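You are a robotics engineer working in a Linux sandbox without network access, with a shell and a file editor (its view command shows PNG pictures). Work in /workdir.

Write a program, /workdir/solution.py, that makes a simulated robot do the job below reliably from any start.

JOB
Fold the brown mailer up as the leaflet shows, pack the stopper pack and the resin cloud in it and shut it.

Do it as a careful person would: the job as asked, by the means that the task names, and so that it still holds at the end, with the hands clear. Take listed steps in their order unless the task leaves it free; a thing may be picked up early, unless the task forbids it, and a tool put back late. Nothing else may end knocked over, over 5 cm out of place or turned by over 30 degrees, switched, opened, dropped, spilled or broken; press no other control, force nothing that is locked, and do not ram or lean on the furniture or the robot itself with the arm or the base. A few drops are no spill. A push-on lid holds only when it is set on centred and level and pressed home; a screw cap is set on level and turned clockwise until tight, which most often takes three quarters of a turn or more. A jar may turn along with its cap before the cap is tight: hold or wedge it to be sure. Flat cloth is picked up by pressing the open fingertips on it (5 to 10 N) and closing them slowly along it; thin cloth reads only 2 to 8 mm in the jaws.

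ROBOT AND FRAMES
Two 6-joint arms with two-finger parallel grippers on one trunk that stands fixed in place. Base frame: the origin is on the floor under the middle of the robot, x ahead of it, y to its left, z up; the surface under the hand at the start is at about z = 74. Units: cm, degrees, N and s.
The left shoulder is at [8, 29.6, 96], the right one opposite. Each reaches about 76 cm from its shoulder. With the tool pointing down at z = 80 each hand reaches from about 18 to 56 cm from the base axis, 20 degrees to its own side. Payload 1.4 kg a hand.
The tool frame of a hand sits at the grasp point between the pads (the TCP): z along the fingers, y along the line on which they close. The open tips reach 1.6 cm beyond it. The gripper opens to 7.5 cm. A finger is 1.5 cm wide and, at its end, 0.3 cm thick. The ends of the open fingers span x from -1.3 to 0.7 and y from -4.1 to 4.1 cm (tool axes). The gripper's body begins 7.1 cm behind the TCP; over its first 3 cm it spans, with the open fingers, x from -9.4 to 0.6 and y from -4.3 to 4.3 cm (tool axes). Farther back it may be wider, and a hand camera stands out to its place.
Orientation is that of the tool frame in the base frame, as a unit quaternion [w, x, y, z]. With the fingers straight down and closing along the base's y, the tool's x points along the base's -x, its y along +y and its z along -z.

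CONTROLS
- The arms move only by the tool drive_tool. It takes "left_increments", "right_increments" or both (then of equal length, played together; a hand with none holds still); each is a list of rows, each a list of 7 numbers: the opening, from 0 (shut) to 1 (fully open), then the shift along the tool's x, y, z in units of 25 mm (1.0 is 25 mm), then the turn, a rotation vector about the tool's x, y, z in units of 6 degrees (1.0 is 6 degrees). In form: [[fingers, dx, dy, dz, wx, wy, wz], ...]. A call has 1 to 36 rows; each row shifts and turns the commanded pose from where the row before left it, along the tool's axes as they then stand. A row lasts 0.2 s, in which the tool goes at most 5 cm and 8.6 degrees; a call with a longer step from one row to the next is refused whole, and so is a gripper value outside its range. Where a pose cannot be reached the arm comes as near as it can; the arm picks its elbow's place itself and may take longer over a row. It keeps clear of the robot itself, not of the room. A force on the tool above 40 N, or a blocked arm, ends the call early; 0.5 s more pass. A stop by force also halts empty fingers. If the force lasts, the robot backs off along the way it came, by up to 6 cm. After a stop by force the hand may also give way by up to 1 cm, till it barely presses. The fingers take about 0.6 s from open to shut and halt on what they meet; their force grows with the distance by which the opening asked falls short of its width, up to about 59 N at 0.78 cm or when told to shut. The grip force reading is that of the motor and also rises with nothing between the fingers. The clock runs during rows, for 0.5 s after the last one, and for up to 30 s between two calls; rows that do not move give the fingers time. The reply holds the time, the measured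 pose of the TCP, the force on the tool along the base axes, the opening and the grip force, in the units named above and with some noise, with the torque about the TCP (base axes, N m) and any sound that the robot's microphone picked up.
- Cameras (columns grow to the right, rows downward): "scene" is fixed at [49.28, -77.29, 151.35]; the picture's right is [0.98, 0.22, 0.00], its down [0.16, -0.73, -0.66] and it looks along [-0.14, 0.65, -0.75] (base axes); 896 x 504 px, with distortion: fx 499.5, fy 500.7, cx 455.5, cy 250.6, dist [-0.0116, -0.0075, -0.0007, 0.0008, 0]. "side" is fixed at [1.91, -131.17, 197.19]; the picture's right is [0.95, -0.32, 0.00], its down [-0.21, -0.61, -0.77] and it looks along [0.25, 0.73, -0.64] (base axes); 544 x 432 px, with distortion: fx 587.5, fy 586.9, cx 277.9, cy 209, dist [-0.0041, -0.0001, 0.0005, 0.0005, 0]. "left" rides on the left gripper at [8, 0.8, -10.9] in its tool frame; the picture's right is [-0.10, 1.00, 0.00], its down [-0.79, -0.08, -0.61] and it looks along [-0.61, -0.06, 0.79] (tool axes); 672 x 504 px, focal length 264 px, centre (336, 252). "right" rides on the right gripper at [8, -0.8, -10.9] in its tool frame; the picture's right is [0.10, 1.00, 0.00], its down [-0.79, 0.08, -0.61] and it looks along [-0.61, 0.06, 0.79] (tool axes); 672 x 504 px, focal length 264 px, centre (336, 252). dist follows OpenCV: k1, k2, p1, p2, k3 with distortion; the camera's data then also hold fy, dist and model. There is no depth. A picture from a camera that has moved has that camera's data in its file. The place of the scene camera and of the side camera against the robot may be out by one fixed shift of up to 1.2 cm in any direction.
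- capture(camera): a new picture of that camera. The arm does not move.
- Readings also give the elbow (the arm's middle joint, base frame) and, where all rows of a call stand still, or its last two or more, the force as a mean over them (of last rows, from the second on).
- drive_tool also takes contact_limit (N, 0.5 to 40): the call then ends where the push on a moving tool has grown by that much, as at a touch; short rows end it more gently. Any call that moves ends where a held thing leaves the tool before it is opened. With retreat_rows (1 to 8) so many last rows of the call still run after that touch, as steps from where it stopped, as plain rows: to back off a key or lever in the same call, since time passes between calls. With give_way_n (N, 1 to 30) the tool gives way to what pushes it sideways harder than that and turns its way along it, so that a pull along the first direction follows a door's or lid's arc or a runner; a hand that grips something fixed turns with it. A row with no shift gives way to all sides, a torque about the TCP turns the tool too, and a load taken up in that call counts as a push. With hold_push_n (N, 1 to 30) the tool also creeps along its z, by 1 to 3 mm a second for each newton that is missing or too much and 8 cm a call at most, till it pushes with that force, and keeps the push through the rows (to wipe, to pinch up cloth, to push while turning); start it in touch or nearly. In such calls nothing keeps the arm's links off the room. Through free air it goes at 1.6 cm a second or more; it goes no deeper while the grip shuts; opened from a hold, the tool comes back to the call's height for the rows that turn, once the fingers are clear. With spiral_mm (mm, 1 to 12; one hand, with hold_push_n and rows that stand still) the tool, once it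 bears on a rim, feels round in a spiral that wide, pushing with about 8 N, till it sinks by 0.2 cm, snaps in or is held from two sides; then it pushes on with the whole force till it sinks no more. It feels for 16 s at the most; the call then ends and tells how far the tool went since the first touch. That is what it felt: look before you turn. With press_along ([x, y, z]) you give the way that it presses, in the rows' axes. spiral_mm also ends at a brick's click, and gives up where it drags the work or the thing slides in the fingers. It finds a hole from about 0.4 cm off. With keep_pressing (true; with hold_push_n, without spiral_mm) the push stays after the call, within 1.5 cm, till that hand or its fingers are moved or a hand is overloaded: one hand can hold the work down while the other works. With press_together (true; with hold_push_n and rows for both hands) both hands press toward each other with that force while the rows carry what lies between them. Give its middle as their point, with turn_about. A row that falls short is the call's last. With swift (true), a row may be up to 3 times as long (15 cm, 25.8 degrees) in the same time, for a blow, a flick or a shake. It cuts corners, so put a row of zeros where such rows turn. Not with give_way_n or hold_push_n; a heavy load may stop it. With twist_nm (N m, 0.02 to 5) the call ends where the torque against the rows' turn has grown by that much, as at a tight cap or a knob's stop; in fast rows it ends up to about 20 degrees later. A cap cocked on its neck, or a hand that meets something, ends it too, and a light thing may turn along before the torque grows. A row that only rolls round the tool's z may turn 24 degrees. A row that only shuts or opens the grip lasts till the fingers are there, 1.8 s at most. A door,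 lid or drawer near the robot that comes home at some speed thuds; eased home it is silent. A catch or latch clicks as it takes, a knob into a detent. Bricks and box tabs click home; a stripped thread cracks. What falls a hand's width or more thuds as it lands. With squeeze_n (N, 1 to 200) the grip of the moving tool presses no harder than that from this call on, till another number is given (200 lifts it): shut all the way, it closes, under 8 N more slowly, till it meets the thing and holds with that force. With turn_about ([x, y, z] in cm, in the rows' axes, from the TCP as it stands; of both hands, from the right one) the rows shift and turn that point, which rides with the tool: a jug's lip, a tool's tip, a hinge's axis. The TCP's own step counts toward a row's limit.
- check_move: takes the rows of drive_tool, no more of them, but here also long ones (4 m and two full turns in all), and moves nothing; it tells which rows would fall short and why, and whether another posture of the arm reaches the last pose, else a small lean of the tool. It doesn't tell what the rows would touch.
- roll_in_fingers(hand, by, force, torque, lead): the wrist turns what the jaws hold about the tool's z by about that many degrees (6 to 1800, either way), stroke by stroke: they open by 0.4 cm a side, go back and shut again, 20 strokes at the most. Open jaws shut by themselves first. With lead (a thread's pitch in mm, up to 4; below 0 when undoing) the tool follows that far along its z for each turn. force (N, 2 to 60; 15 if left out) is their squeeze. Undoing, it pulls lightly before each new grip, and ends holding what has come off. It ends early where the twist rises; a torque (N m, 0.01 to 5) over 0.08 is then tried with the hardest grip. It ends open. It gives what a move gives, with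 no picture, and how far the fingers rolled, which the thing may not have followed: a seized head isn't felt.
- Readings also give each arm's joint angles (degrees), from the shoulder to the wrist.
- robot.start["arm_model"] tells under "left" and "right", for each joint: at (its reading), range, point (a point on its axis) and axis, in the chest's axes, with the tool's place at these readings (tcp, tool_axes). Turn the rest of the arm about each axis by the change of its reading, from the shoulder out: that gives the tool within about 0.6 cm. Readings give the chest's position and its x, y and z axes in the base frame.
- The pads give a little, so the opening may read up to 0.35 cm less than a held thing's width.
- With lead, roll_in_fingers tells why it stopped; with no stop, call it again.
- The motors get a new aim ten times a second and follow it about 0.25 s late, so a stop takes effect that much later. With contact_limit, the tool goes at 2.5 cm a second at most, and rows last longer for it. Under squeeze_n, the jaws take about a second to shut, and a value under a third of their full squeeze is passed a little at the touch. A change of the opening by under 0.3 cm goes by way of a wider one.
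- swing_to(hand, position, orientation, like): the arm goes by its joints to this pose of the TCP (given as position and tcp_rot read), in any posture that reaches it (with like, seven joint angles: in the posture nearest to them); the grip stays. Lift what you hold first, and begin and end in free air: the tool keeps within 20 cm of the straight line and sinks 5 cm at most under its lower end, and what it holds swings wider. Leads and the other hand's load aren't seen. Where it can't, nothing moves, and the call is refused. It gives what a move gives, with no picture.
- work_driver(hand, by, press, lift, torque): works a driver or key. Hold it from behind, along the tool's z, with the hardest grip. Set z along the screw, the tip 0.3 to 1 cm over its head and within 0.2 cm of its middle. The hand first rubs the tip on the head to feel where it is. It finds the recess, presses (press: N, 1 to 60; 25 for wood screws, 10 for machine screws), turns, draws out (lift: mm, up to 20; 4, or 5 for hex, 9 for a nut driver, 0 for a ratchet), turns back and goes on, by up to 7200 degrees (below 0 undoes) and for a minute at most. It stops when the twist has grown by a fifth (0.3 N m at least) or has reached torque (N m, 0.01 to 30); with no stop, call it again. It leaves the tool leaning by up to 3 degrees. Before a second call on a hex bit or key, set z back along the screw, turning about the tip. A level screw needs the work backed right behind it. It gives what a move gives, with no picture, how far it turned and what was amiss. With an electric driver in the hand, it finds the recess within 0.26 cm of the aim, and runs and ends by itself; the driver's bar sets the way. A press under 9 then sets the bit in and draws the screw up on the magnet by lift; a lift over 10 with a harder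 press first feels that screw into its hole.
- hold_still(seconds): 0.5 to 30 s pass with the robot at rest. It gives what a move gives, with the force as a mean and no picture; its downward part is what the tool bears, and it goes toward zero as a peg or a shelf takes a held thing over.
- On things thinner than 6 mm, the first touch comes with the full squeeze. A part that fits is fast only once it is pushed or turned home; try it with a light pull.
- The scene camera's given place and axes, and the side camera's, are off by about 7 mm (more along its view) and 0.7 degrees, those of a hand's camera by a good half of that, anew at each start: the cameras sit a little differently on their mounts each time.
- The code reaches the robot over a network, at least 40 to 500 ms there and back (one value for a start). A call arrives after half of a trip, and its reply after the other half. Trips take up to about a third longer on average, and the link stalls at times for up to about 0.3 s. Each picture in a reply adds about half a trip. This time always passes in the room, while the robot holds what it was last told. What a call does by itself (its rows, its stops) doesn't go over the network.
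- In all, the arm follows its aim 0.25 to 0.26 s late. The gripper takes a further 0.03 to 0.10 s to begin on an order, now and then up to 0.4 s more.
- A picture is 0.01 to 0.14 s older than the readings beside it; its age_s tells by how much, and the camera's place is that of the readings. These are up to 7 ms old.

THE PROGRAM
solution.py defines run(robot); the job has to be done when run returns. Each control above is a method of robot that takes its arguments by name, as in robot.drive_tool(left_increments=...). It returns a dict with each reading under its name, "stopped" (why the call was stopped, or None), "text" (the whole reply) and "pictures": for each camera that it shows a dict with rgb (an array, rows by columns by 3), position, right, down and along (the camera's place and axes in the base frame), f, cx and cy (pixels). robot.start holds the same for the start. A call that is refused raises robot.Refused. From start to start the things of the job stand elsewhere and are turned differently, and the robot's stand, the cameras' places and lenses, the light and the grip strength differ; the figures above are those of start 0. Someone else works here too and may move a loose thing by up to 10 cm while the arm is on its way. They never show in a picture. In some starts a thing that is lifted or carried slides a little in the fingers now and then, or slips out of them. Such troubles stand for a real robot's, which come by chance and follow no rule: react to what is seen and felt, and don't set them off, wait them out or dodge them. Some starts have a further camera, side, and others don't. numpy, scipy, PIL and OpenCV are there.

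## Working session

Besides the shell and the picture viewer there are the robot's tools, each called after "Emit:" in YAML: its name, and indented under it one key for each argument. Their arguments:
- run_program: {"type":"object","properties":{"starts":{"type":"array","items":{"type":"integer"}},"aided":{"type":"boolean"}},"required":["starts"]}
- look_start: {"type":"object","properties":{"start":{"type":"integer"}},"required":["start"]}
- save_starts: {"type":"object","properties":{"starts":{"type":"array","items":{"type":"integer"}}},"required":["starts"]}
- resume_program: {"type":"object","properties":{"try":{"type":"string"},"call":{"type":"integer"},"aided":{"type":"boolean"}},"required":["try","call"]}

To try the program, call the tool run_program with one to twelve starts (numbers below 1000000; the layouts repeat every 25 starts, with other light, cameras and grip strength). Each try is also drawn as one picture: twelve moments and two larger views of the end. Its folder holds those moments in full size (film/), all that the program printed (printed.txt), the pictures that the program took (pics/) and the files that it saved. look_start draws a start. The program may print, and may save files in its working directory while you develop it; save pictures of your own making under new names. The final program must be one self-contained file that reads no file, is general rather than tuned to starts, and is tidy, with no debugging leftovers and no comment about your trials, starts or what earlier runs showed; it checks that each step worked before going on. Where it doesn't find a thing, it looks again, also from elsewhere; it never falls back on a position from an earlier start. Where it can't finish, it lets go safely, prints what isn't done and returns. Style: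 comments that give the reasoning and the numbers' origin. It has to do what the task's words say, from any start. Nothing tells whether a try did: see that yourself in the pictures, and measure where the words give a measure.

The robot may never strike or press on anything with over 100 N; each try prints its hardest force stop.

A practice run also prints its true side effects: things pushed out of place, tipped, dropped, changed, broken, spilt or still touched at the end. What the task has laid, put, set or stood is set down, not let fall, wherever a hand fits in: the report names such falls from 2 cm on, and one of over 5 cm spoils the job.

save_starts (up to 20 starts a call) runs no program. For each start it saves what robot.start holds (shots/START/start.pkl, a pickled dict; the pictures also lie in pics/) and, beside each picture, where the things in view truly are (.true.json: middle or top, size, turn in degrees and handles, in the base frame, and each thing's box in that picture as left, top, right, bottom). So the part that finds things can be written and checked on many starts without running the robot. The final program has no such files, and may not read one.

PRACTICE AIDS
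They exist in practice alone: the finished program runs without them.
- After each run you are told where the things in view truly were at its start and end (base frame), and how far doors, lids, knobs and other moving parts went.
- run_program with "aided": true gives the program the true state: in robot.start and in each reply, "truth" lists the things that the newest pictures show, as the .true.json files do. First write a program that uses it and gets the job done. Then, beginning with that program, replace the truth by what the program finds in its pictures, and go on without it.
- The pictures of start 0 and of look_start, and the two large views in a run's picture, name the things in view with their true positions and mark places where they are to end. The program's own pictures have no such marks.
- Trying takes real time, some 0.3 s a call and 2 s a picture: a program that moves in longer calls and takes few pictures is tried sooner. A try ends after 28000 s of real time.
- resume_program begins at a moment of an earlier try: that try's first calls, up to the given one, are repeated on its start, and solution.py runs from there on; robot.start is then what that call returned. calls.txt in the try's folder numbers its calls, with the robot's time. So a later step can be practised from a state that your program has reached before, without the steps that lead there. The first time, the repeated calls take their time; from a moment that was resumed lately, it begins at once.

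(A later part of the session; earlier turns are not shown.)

```bash
cd /workdir && ls && wc -l src/* && cat mk lg && cat exp/e1.py exp/dbg.py && ls runs | tail -5
```

```text
__pycache__
clr.py
dev.py
dry
exp
last
lg
log.txt
mk
mont
pics
runs
shots
show
sim
sm
solution.py
src
src_v1
start0
t.py
t2.py
v
  149 src/a_base.py
   37 src/b_cam.py
  151 src/c_model.py
  221 src/d_fit.py
  118 src/e_state.py
  144 src/f_rig.py
  108 src/g_find.py
  222 src/h_paths.py
  207 src/i_bench.py
  158 src/j_items.py
  287 src/k_fold.py
   46 src/l_run.py
 1848 total
#!/bin/bash
# mk exp.py [checkpoint.pkl]
cd /workdir; cat src/*.py exp/dbg.py > solution.py
if [ -n "$2" ]; then python3 -c "print('BLOB='+repr(open('$2','rb').read())+';AFTER='+repr('$2'.split('ck_')[1][:-4]))" >> solution.py; else echo BLOB=None >> solution.py; fi
cat $1 >> solution.py; python3 -m py_compile solution.py
#!/usr/bin/env python3
# lg [run number] [from checkpoint] [to checkpoint]; V=1 shows waypoints
import sys,re,glob,os
a=sys.argv[1:]+['']*3
d=sorted(glob.glob(f'/workdir/runs/{int(a[0]):03d}*' if a[0].isdigit() else '/workdir/runs/*'))[-1]; on=not a[1]; out='#### '+os.path.basename(d)
for l in open(d+'/log.txt'):
    l=re.sub(r' +',' ',re.sub(r'\[ +','[',l.strip())).replace('_ear','E').replace('. ',' ').replace('.]',']').replace('np.float64','') if not l.startswith('   .') else '.'+re.sub(r' +',' ',re.sub(r'\[ +','[',l[4:].strip()))
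    if l.startswith('CHECKPOINT'):
        n=l.split(); on=on or n[1]==a[1]
        if on: out+=f'\n@{n[1]} {n[3]} t={float(n[5]):.0f}'
        if n[1]==a[2]: break
    elif on and (l[0]!='.' or os.environ.get('V')): out+=(' ' if l[:2]=='==' and out.split('\n')[-1][0]=='@' else '\n')+l[:260].replace('STATE ','')
print(out)
def run(robot): main(robot)
# ---- development only
import builtins, pickle, time, copy, os
np.set_printoptions(precision=2,suppress=True,linewidth=200)
class G: dry=False; strict=False; match=''; n=0; T={}; seen=set(); log=None; verbose=False; rig=None; pt={}; touch={}
def log(*a):
    if G.log is None: G.log=open('log.txt','w')
    builtins.print(*a,file=G.log,flush=True)
NAMES={'front wall':'front','back wall':'back','lid':'lid','tuck flap':'tuck'}
for _s,_S in (('left','L'),('right','R')):
    for _a,_b in (('front ear','front_ear'),('back ear','back_ear'),('lid wing','wing'),('outer wall','outer'),('wall top','top'),('inner wall','inner')): NAMES[_s+' '+_a]=_b+_S
def _upd(r):
    G.seen=set()
    for t in r.get('truth',[]):
        n=t['name'].replace('brown mailer ',''); n=NAMES.get(n,n); G.T[n]=t; G.seen.add(n)
class Spy:
    def __init__(s,robot): s._r=robot; s.start=robot.start; s.Refused=robot.Refused; _upd(robot.start)
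    def __getattr__(s,name):
        def f(**k):
            r=getattr(s._r,name)(**k); G.n+=1; _upd(r)
            if name=='capture': cv2.imwrite(f"p{G.n:03d}_{k['camera']}.jpg",r['pictures'][k['camera']]['rgb'][:,:,::-1])
            return r
        return f
def true_box():
    m=G.T['brown mailer']; return pose([*m['centre'][:2],74],rz(m['yaw']))
def tell(label='',force=0):
    if G.dry and G.verbose and not force: return
    if 'brown mailer' not in G.T: return log('   ',label)
    m=G.T['brown mailer']
    log('    TRUE',label,m['centre'],m['yaw'],m.get('tilt'),' '.join(f"{n}{'=' if n in G.seen else '?'}{t['now']:.0f}" for n,t in sorted(G.T.items()) if 'now' in t and abs(t['now'])>2.9))
def trace_fit(est,name,view,now,y,m,e):
    cam=nudged(now,y); ang={n:a+d for (n,a),d in zip(est.angles().items(),y[6:])}
    im=np.ascontiguousarray(view.pic.rgb[:,:,::-1])
    for uv in view.visible_edges(cam,ang)[2]: cv2.circle(im,tuple((uv*16).astype(int).tolist()),10,(0,255,0),-1,cv2.LINE_AA,4)
    cv2.imwrite(f'f{G.n:03d}_{name}.jpg',im)
    G.match=f'{int(m)}/{int(e)}'
    if m<.6*e: log(G.n,'fit',name,int(m),int(e),y[:6].round(1))
def trace_plan(rig,rows):
    for h,r in rows.items():
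        q,m=min((joints_for(h,T) for T,_ in r),key=lambda a:a[1])
        if m<0: log('!! unreachable',G.n+1,h,round(m,1),q.round())
    n=len(r); c=min(self_clearance({h:rows[h][i][0] if h in rows else rig.command[h] for h in HANDS}) for i in sorted({*range(0,n,3),n-1}))
    if c<1.5: log('!! close',G.n+1,round(c,1))
def trace_move(rig,rows):
    B=rig.est.box()
    with open('moves.pkl','ab') as f: pickle.dump((G.n,dict(rig.command),{k:v for k,v in rig.reply.items() if k not in('pictures','truth')}),f)
    if G.verbose:
        for h in rows:
            pt=G.pt.get(h,TIP); a=apply(inv(B)@rig.where(h),pt)
            log(G.n,h[0],a,'e',a-apply(inv(B)@rig.aim(h),pt),'F',np.round(rig.force(h)@B[:3,:3]).astype(int),'g',rig.reply[h+'_finger_gap'])
        if G.dry: tell(' '.join(f'{k}={v:.0f}' for k,v in G.touch.items()),1)
    for l in rig.reply['text'].split('\n'):
        if not l.startswith(('clock','left_','right_','chest','left joints','right joints','stops so','hardest press')): log(G.n,'  >>',l[:250])
    if G.strict and 'left the tool' not in rig.reply['text'] and (rig.reply['stopped'] or 'out of reach' in rig.reply['text']): raise SystemExit
def checkpoint(b,name):
    """save state so that resume_program can go on from this call"""
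    d=dict(b.rig.__dict__); d['est']=dict(b.est.__dict__); d.pop('reply'); d.pop('robot')
    pickle.dump((d,(b.table and b.table.__dict__,b.items,[{k:v for k,v in o.__dict__.items() if k not in('bench','rig','est')} for o in (G.folder,G.packer)]),G.n,G.T),open(f'ck_{name}.pkl','wb')); log('CHECKPOINT',name,'call',G.n,'clock',b.rig.reply['clock'])
def restore(b,blob):
    d,(t,b.items,o),G.n,T=pickle.loads(blob); G.folder.__dict__.update(o[0]); G.packer.__dict__.update(o[1]); b.est.__dict__.update(d.pop('est')); b.rig.__dict__.update(d); G.T={**T,**G.T}
    b.table=Table.__new__(Table); b.table.__dict__.update(t)
def trace_survey(b,pics):
    tb=b.table; im=np.dstack([np.clip(tb.distance*12+60,0,255)*(tb.distance>0)]*3).astype(np.uint8); im[abs(tb.depth(tb.cells))<.6]=(0,0,255)
    im[tb.index(np.vstack([apply(b.est.box(),surface_points({})),b.item_points()]))]=(0,120,0); cv2.imwrite('map.png',im[::-1,::-1])
    log('SURVEY edge',tb.azimuth,tb.edge,[len(s) for s in b.rig.shifts.values()],*[v.round(2) for v in b.rig.tints.values()]); trace_state(b,{})
    for n,T in b.items.items(): trace_item(n,(T,0))
def trace_item(n,f):
    t=G.T.get(n)
    if f is None: return log(G.n,'item',n,'none',t and t['centre'])
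    log(G.n,'item',n,f[0][:2,3].round(1),round(f[1],2),*(('err',f[0][:2,3]-t['centre'][:2],round((yaw_of(f[0])-t['yaw']+90)%180-90)) if t else ()))
def trace_state(b,creases):
    A=b.est.angles(); B=b.est.box(); s=f"{G.n} STATE {B[0,3]:.1f} {B[1,3]:.1f} {yaw_of(B):.0f}"
    if 'brown mailer' in G.T:
        D=inv(true_box())@B; s+=f" err {D[0,3]:.1f} {D[1,3]:.1f} {yaw_of(D):.0f}"+(f" tilt {G.T['brown mailer'].get('tilt')}" if G.T['brown mailer'].get('tilt') else '')
    for n in CREASES:
        t=G.T.get(n,{}).get('now')
        if n in creases or (n in G.seen and t is not None and abs(t-A[n])>6): s+=f" {n}:{A[n]:.0f}~{b.est.spread(n)[0]:.0f}"+(f"({t:.0f}{'' if n in G.seen else '?'})" if t is not None else '')
    log(s,'m',G.match)
def sync(j,s=2):
    for n in CREASES:
        if n in G.T and 'now' in G.T[n]: j.est.assume(n,G.T[n]['now'],s)
def need(n,lo,hi=999):
    if not lo<=G.T[n]['now']<=hi and not (G.dry and not hasattr(G,'O')): log('NEED',n); raise SystemExit
def trace_stop(f,h,s):
    rig=f.rig; B=rig.est.box(); k=SIDE[h]; a=apply(inv(B)@rig.where(h),s.point*(1,k,1))*(k,1,1)
    log('   .',G.n,h[0],s.p.round(1),'off',(a-s.p).round(1),'F',np.round(rig.force(h)@B[:3,:3]*(k,1,1)).astype(int),'g',round(rig.opening(h),1))
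    if G.pics: rig.picture(h if G.pics is True else G.pics); tell()
G.pics=False
def main(robot,last='end',pics=()):
    b=Bench(Rig(Spy(robot))); S=steps(b); names=[n for n,_ in S]; i=0
    if BLOB: restore(b,BLOB); i=names.index(AFTER)+1
    for n,f in S[i:names.index(last)+1]:
        G.pics=n in pics
        try: f()
        except Failed as e: log('FAILED',n,e); b.rig.picture('scene'); tell(); return b
        checkpoint(b,n)
    b.rig.picture('scene'); tell('END'); return b
057_start15
058_start15
059_start13
060_start0
060_start19
```

```bash
cd /workdir && cat src/a_base.py src/b_cam.py src/c_model.py
```

```text
import re
from typing import NamedTuple

import numpy as np
import cv2
from scipy.optimize import least_squares
from scipy.spatial.transform import Rotation

HANDS = ("left", "right")
UP = np.array([0.0, 0.0, 1.0])


def vec(*a):
    return np.array(a, float)


def unit(v):
    v = np.asarray(v, float)
    return v / np.linalg.norm(v)


def rot(axis, deg):
    """Rotation matrix about an axis."""
    return cv2.Rodrigues(unit(axis) * np.radians(deg))[0]


def rotvec(R):
    """Rotation vector of a matrix, in degrees."""
    return np.degrees(Rotation.from_matrix(R).as_rotvec())


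def from_rotvec(w):
    return cv2.Rodrigues(np.radians(np.asarray(w, float)))[0]


def rx(a):
    return rot((1, 0, 0), a)


def ry(a):
    return rot((0, 1, 0), a)


def rz(a):
    return rot((0, 0, 1), a)


def pose(p=(0, 0, 0), R=None):
    T = np.eye(4)
    T[:3, 3] = p
    if R is not None:
        T[:3, :3] = R
    return T


def inv(T):
    R = T[:3, :3].T
    return pose(-R @ T[:3, 3], R)


def apply(T, pts):
    return np.asarray(pts, float) @ T[:3, :3].T + T[:3, 3]


def between(A, B, s):
    """The pose a share s of the way from A to B."""
    w = rotvec(A[:3, :3].T @ B[:3, :3])
    return pose(A[:3, 3] + s * (B[:3, 3] - A[:3, 3]), A[:3, :3] @ from_rotvec(s * w))


def wrap(a):
    return (a + 180.0) % 360.0 - 180.0


def sind(a):
    return np.sin(np.radians(a))


def cosd(a):
    return np.cos(np.radians(a))


def atan2d(y, x):
    return np.degrees(np.arctan2(y, x))


# Link lengths and joint ranges as robot.start["arm_model"] gives them.
ARM_BASE = {"left": vec(6, 30, 96), "right": vec(6, -30, 96)}
UPPER_ARM, FOREARM, FOREARM_BEND = 26.4, np.hypot(24.5, 6.0), atan2d(6.0, 24.5)
WRIST_LINK = 7.4
WRIST_IN_TOOL = vec(-4.4, 0, -16.63)
TOOL_AT_ZERO = np.array([[0, 0, 1], [0, 1, 0], [-1, 0, 0]], float)
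JOINT_LOW = vec(-148, -88, -88, -88, -88, -118)
JOINT_HIGH = vec(148, 118, 85, 88, 88, 118)


def joints_for(hand, T):
    """Elbow-up joint angles for a tool pose, and the least room (degrees) to any limit."""
    w = apply(T, WRIST_IN_TOOL) - ARM_BASE[hand]
    a1 = atan2d(w[1], w[0])
    M = rz(-a1) @ T[:3, :3] @ TOOL_AT_ZERO.T
    pitch = atan2d(-M[2, 0], M[0, 0])
    a5 = np.degrees(np.arcsin(np.clip(M[1, 0], -1, 1)))
    a6 = atan2d(-M[1, 2], M[1, 1])
    r = np.hypot(w[0], w[1]) - 2.0 - WRIST_LINK * cosd(pitch)
    z = w[2] + WRIST_LINK * sind(pitch)
    d = np.hypot(r, z)
    c = (d * d - UPPER_ARM ** 2 - FOREARM ** 2) / (2 * UPPER_ARM * FOREARM)
    bend = np.degrees(np.arccos(np.clip(c, -1, 1)))
    a2 = 90 - atan2d(z, r) - atan2d(FOREARM * sind(bend), UPPER_ARM + FOREARM * cosd(bend))
    a3 = bend - 90 + FOREARM_BEND
    q = vec(a1, a2, a3, pitch - a2 - a3, a5, a6)
    room = min((q - JOINT_LOW).min(), (JOINT_HIGH - q).min(), 6.0 * (UPPER_ARM + FOREARM - d))
    return q, room


def tool_pose(reply, hand):
    w, x, y, z = reply[hand + "_tcp_rot"]
    return pose(reply[hand + "_position"], Rotation.from_quat([x, y, z, w]).as_matrix())


def arm_chain(hand, q):
    """Tool pose for joint angles, with a point on each joint's axis and that axis."""
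    R1 = rz(q[0])
    R2 = R1 @ ry(q[1])
    R3 = R2 @ ry(q[2])
    R4 = R3 @ ry(q[3])
    R5 = R4 @ rz(q[4])
    R = R5 @ rx(q[5]) @ TOOL_AT_ZERO
    shoulder = ARM_BASE[hand] + 2.0 * R1[:, 0]
    elbow = shoulder + UPPER_ARM * R2[:, 2]
    pitch = elbow + R3 @ (24.5, 0, 6.0)
    wrist = pitch + WRIST_LINK * R4[:, 0]
    points = np.array([ARM_BASE[hand], shoulder, elbow, pitch, wrist, wrist])
    axes = np.array([UP, R1[:, 1], R1[:, 1], R1[:, 1], R4[:, 2], R5[:, 0]])
    return pose(wrist - R @ WRIST_IN_TOOL, R), points, axes


JOINT_STIFFNESS = vec(250, 280, 250, 35, 14, 11)  # N m per radian, from force readings against lag


def pushing(hand, T, force, point):
    """The pose to command so that the soft arm, held at T, exerts a force with a point of its tool."""
    _, points, axes = arm_chain(hand, joints_for(hand, T)[0])
    p = apply(T, point)
    J = np.cross(axes, p - points)
    bend = J @ force / 100 / JOINT_STIFFNESS
    R = from_rotvec(np.degrees(bend @ axes)) @ T[:3, :3]
    return pose(p + bend @ J - R @ point, R)


class Picture:
    """A picture with its camera: T is the camera's pose (x right, y down, z along)."""

    def __init__(self, camera, data, readings):
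        self.camera, self.readings = camera, readings
        self.rgb = np.ascontiguousarray(data["rgb"], np.uint8)
        self.h, self.w = self.rgb.shape[:2]
        u, _, vt = np.linalg.svd(np.array([data["right"], data["down"], data["along"]], float).T)
        self.T = pose(data["position"], u @ vt)
        self.read = tool_pose(readings, camera) if camera in HANDS else self.T
        self.f = vec(data["f"], data.get("fy", data["f"]))
        self.c = vec(data["cx"], data["cy"])
        self.dist = np.array(data.get("dist", np.zeros(5)), float)

    def pixels(self, P):
        """Pixels of points given in the camera's frame."""
        z = np.maximum(P[..., 2], 0.5)
        x, y = np.clip(P[..., 0] / z, -20, 20), np.clip(P[..., 1] / z, -20, 20)
        if self.dist.any():
            k1, k2, p1, p2, k3 = self.dist
            r2 = np.minimum(x * x + y * y, 2.0)
            k = 1 + r2 * (k1 + r2 * (k2 + r2 * k3))
            x, y = (x * k + 2 * p1 * x * y + p2 * (r2 + 2 * x * x),
                    y * k + p1 * (r2 + 2 * y * y) + 2 * p2 * x * y)
        return np.stack([x, y], -1) * self.f + self.c - 0.5

    def project(self, P, T=None):
        return self.pixels(apply(inv(self.T if T is None else T), P))

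    def on_plane(self, uv, z):
        """Where the rays through pixels meet a level plane."""
        K = np.array([[self.f[0], 0, self.c[0] - 0.5], [0, self.f[1], self.c[1] - 0.5], [0, 0, 1]])
        xy = cv2.undistortPoints(np.asarray(uv, float).reshape(-1, 1, 2), K, self.dist)[:, 0]
        rays = np.c_[xy, np.ones(len(xy))] @ self.T[:3, :3].T
        return (self.T[:3, 3] + rays * (z - self.T[2, 3]) / np.minimum(rays[:, 2:], -1e-3))[:, :2]


BOARD = 0.3


def build_panels():
    """The blank lying flat: u to its right, v toward the lid, origin under the floor's middle.

    name -> (parent, point on the crease, way the panel sticks out, outline, free edges)."""
    def mirrored(half):
        return half + [(-u, v) for u, v in half[::-1]]

    def both_ends(half):
        return half + [(u, -v) for u, v in half[::-1]]

    notch = [(1.05 * cosd(a), -11.4 + 1.05 * sind(a)) for a in (0, 36, 72)]
    corner = [(5.2 + 2 * cosd(a), 25.0 + 2 * sind(a)) for a in (0, 30, 60, 90)]
    panels = {
        "floor": (None, (0, 0), (0, 1), mirrored([(8.84, -5.15), (8.84, 5.15)]), []),
        "front": ("floor", (0, -5.15), (0, -1), mirrored([(8.6, -5.15), (8.6, -11.4)] + notch), range(1, 8)),
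        "back": ("floor", (0, 5.15), (0, 1), mirrored([(8.6, 5.15), (8.6, 11.45)]), []),
        "lid": ("back", (0, 11.45), (0, 1), mirrored([(7.7, 11.45), (7.7, 21.43)]), []),
        "tuck": ("lid", (0, 21.43), (0, 1), mirrored([(7.2, 21.43)] + corner), range(9)),
    }
    ear = [(8.5, 5.32), (12.7, 5.32), (13.0, 5.7), (13.0, 9.8), (10.6, 11.0), (8.5, 11.12)]
    wing = [(7.7, 11.6), (8.6, 11.7), (10.0, 12.4), (11.5, 13.8), (12.9, 15.9), (12.9, 18.8), (7.7, 20.9)]
    for side, s in (("L", -1), ("R", 1)):
        for name, parent, outline, free in (
                ("front_ear", "front", [(u, -v) for u, v in ear], range(5)),
                ("back_ear", "back", ear, range(5)),
                ("wing", "lid", wing, range(6)),
                ("outer", "floor", both_ends([(8.84, 5.15), (15.14, 5.15)]), (0, 2)),
                ("top", "outer" + side, both_ends([(15.14, 4.8), (15.81, 4.8)]), (0, 2)),
                ("inner", "top" + side, both_ends([(15.81, 4.77), (21.9, 4.5)]), range(3))):
            panels[name + side] = (parent, (s * outline[0][0], 0), (s, 0), [(s * u, v) for u, v in outline], free)
    return {name: (parent, vec(*at, BOARD / 2), vec(*out, 0), np.array(outline, float), list(free))
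            for name, (parent, at, out, outline, free) in panels.items()}


PANELS = build_panels()
CREASES = list(PANELS)[1:]


def panel_poses(angles):
    """For each panel the motion from its flat place to its folded one (box frame)."""
    poses = {}
    for name, (parent, at, out, _, _) in PANELS.items():
        if parent is None:
            poses[name] = np.eye(4)
        else:
            R = rot((out[1], -out[0], 0), angles.get(name, 0.0))
            poses[name] = poses[parent] @ pose(at - R @ at, R)
    return poses


def inside(outline, pts):
    """Which points lie in a polygon."""
    a, b = outline[:, None], np.roll(outline, -1, 0)[:, None]
    x, y = pts[:, 0], pts[:, 1]
    spans = (a[..., 1] > y) != (b[..., 1] > y)
    cross = a[..., 0] + (y - a[..., 1]) * (b[..., 0] - a[..., 0]) / (b[..., 1] - a[..., 1] + 1e-12)
    return (spans & (x < cross)).sum(0) % 2 == 1


def edge_samples(name, spacing=0.45):
    """Points along a panel's outline, their outward normals, and the panel beyond (-1 at a cut edge)."""
    outline, free = PANELS[name][3:]
    following = np.roll(outline, -1, 0)
    turn = np.sign(np.sum(outline[:, 0] * following[:, 1] - outline[:, 1] * following[:, 0]))
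    pts, normals, cut = [], [], []
    for i, (a, b) in enumerate(zip(outline, following)):
        n = int(np.linalg.norm(b - a) / spacing)
        d = unit(b - a)
        for k in range(n):
            pts.append((*(a + (b - a) * (k + 0.5) / n), BOARD / 2))
            normals.append((turn * d[1], -turn * d[0], 0))
            cut.append(i in free)
    pts, normals, cut = np.array(pts), np.array(normals), np.array(cut)
    covers = np.array([inside(panel[3], pts + 0.2 * normals) for panel in PANELS.values()])
    use = cut | covers.any(0)
    return pts[use], normals[use], np.where(cut, -1, covers.argmax(0))[use]


EDGES = {name: edge_samples(name) for name in PANELS}


def block(xs, ys, zs):
    return np.array([(x, y, z) for x in xs for y in ys for z in zs], float)


def surface_points(angles):
    """Points 2 cm apart all over the mailer (box frame)."""
    flat = block(range(-21, 22, 2), np.arange(-10.7, 27, 1.95), (BOARD / 2,))
    return np.vstack([apply(T, flat[inside(PANELS[name][3], flat)]) for name, T in panel_poses(angles).items()])


# A finger's cross sections from the tip back (tool z, least x, greatest x, thickness).
FINGER = [(1.6, -0.5, 0.5, 0.3), (-1.0, -2.9, 0.6, 0.85), (-3.0, -5.1, 0.7, 1.9),
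          (-4.3, -9.3, 0.7, 2.9), (-6.5, -9.3, 0.7, 2.9)]


def gripper_pieces(gap):
    """Convex pieces of the gripper in the tool frame."""
    pieces = [block((-9.4, 0.7), (-4.5, 4.5), (-8.3, -5.4)), block((-7.4, -1.4), (-3, 3), (-19.5, -8.3))]
    for s in (-1, 1):
        rings = [block((x0, x1), (s * gap / 2, s * (gap / 2 + t)), (z,)) for z, x0, x1, t in FINGER]
        pieces += [np.vstack(pair) for pair in zip(rings, rings[1:])]
    return pieces


def arm_capsules(hand, T):
    """The arm's links, wrist motors and camera as (end, end, radius) in the base frame."""
    _, P, A = arm_chain(hand, joints_for(hand, T)[0])
    lift = np.cross(unit(P[3] - P[2]), A[2])
    return [(P[1], P[2], 4.0), (P[2], P[2] + 5.5 * lift, 4.5), (P[2] + 5.5 * lift, P[3], 3.8),
            (P[3], P[4] + 6 * A[4], 3.8), (P[4] + 3 * A[4], P[4] + 7 * A[4], 3.6),
            (*apply(T, [(-4.4, 0, -9), (-4.4, 0, -17)]), 3.3),
            (*apply(T, [(-1.5, 0, -11.8), (8, 0, -11.8)]), 0.8),
            (*apply(T, [(8.4, -0.8, -11.8), (8.4, 0.8, -11.8)]), 1.8)]


def segment_gaps(A, B):
    """Least distances between two lists of capsules, as a table."""
    s = np.linspace(0, 1, 9)[:, None, None]
    a0, a1, ra = (np.array(c) for c in zip(*A))
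    b0, b1, rb = (np.array(c) for c in zip(*B))
    p = (a0 + s * (a1 - a0))[:, :, None] - b0
    d = b1 - b0
    t = np.clip((p * d).sum(-1) / (d * d).sum(-1), 0, 1)
    return np.linalg.norm(p - t[..., None] * d, axis=-1).min(0) - ra[:, None] - rb


def hand_capsules(T):
    palm = [(*apply(T, [(x, -3, -6.5), (x, 3, -6.5)]), 2.0) for x in (-7.6, -4.4, -1.2)]
    return palm + [(*apply(T, [(0, 0, 1.0), (x, 0, -4.5)]), 0.7) for x in (0, -6.5)]


def spheres(capsules):
    a, b, r = (np.array(c) for c in zip(*capsules))
    return np.vstack([a, (a + b) / 2, b]), np.tile(r, 3)


PLATE = vec(-5, -38, 82), vec(16, 38, 89.3)  # opposite corners


def self_clearance(poses):
    """How near the arms come to each other and to the plate that carries them."""
    bodies = [arm_capsules(hand, T) + hand_capsules(T) for hand, T in poses.items()]
    pts, radii = spheres([capsule for body in bodies for capsule in body[2:]])
    plate = (np.linalg.norm(pts - np.clip(pts, *PLATE), axis=1) - radii).min()
    return min(plate, segment_gaps(*bodies).min()) if len(bodies) == 2 else plate
```

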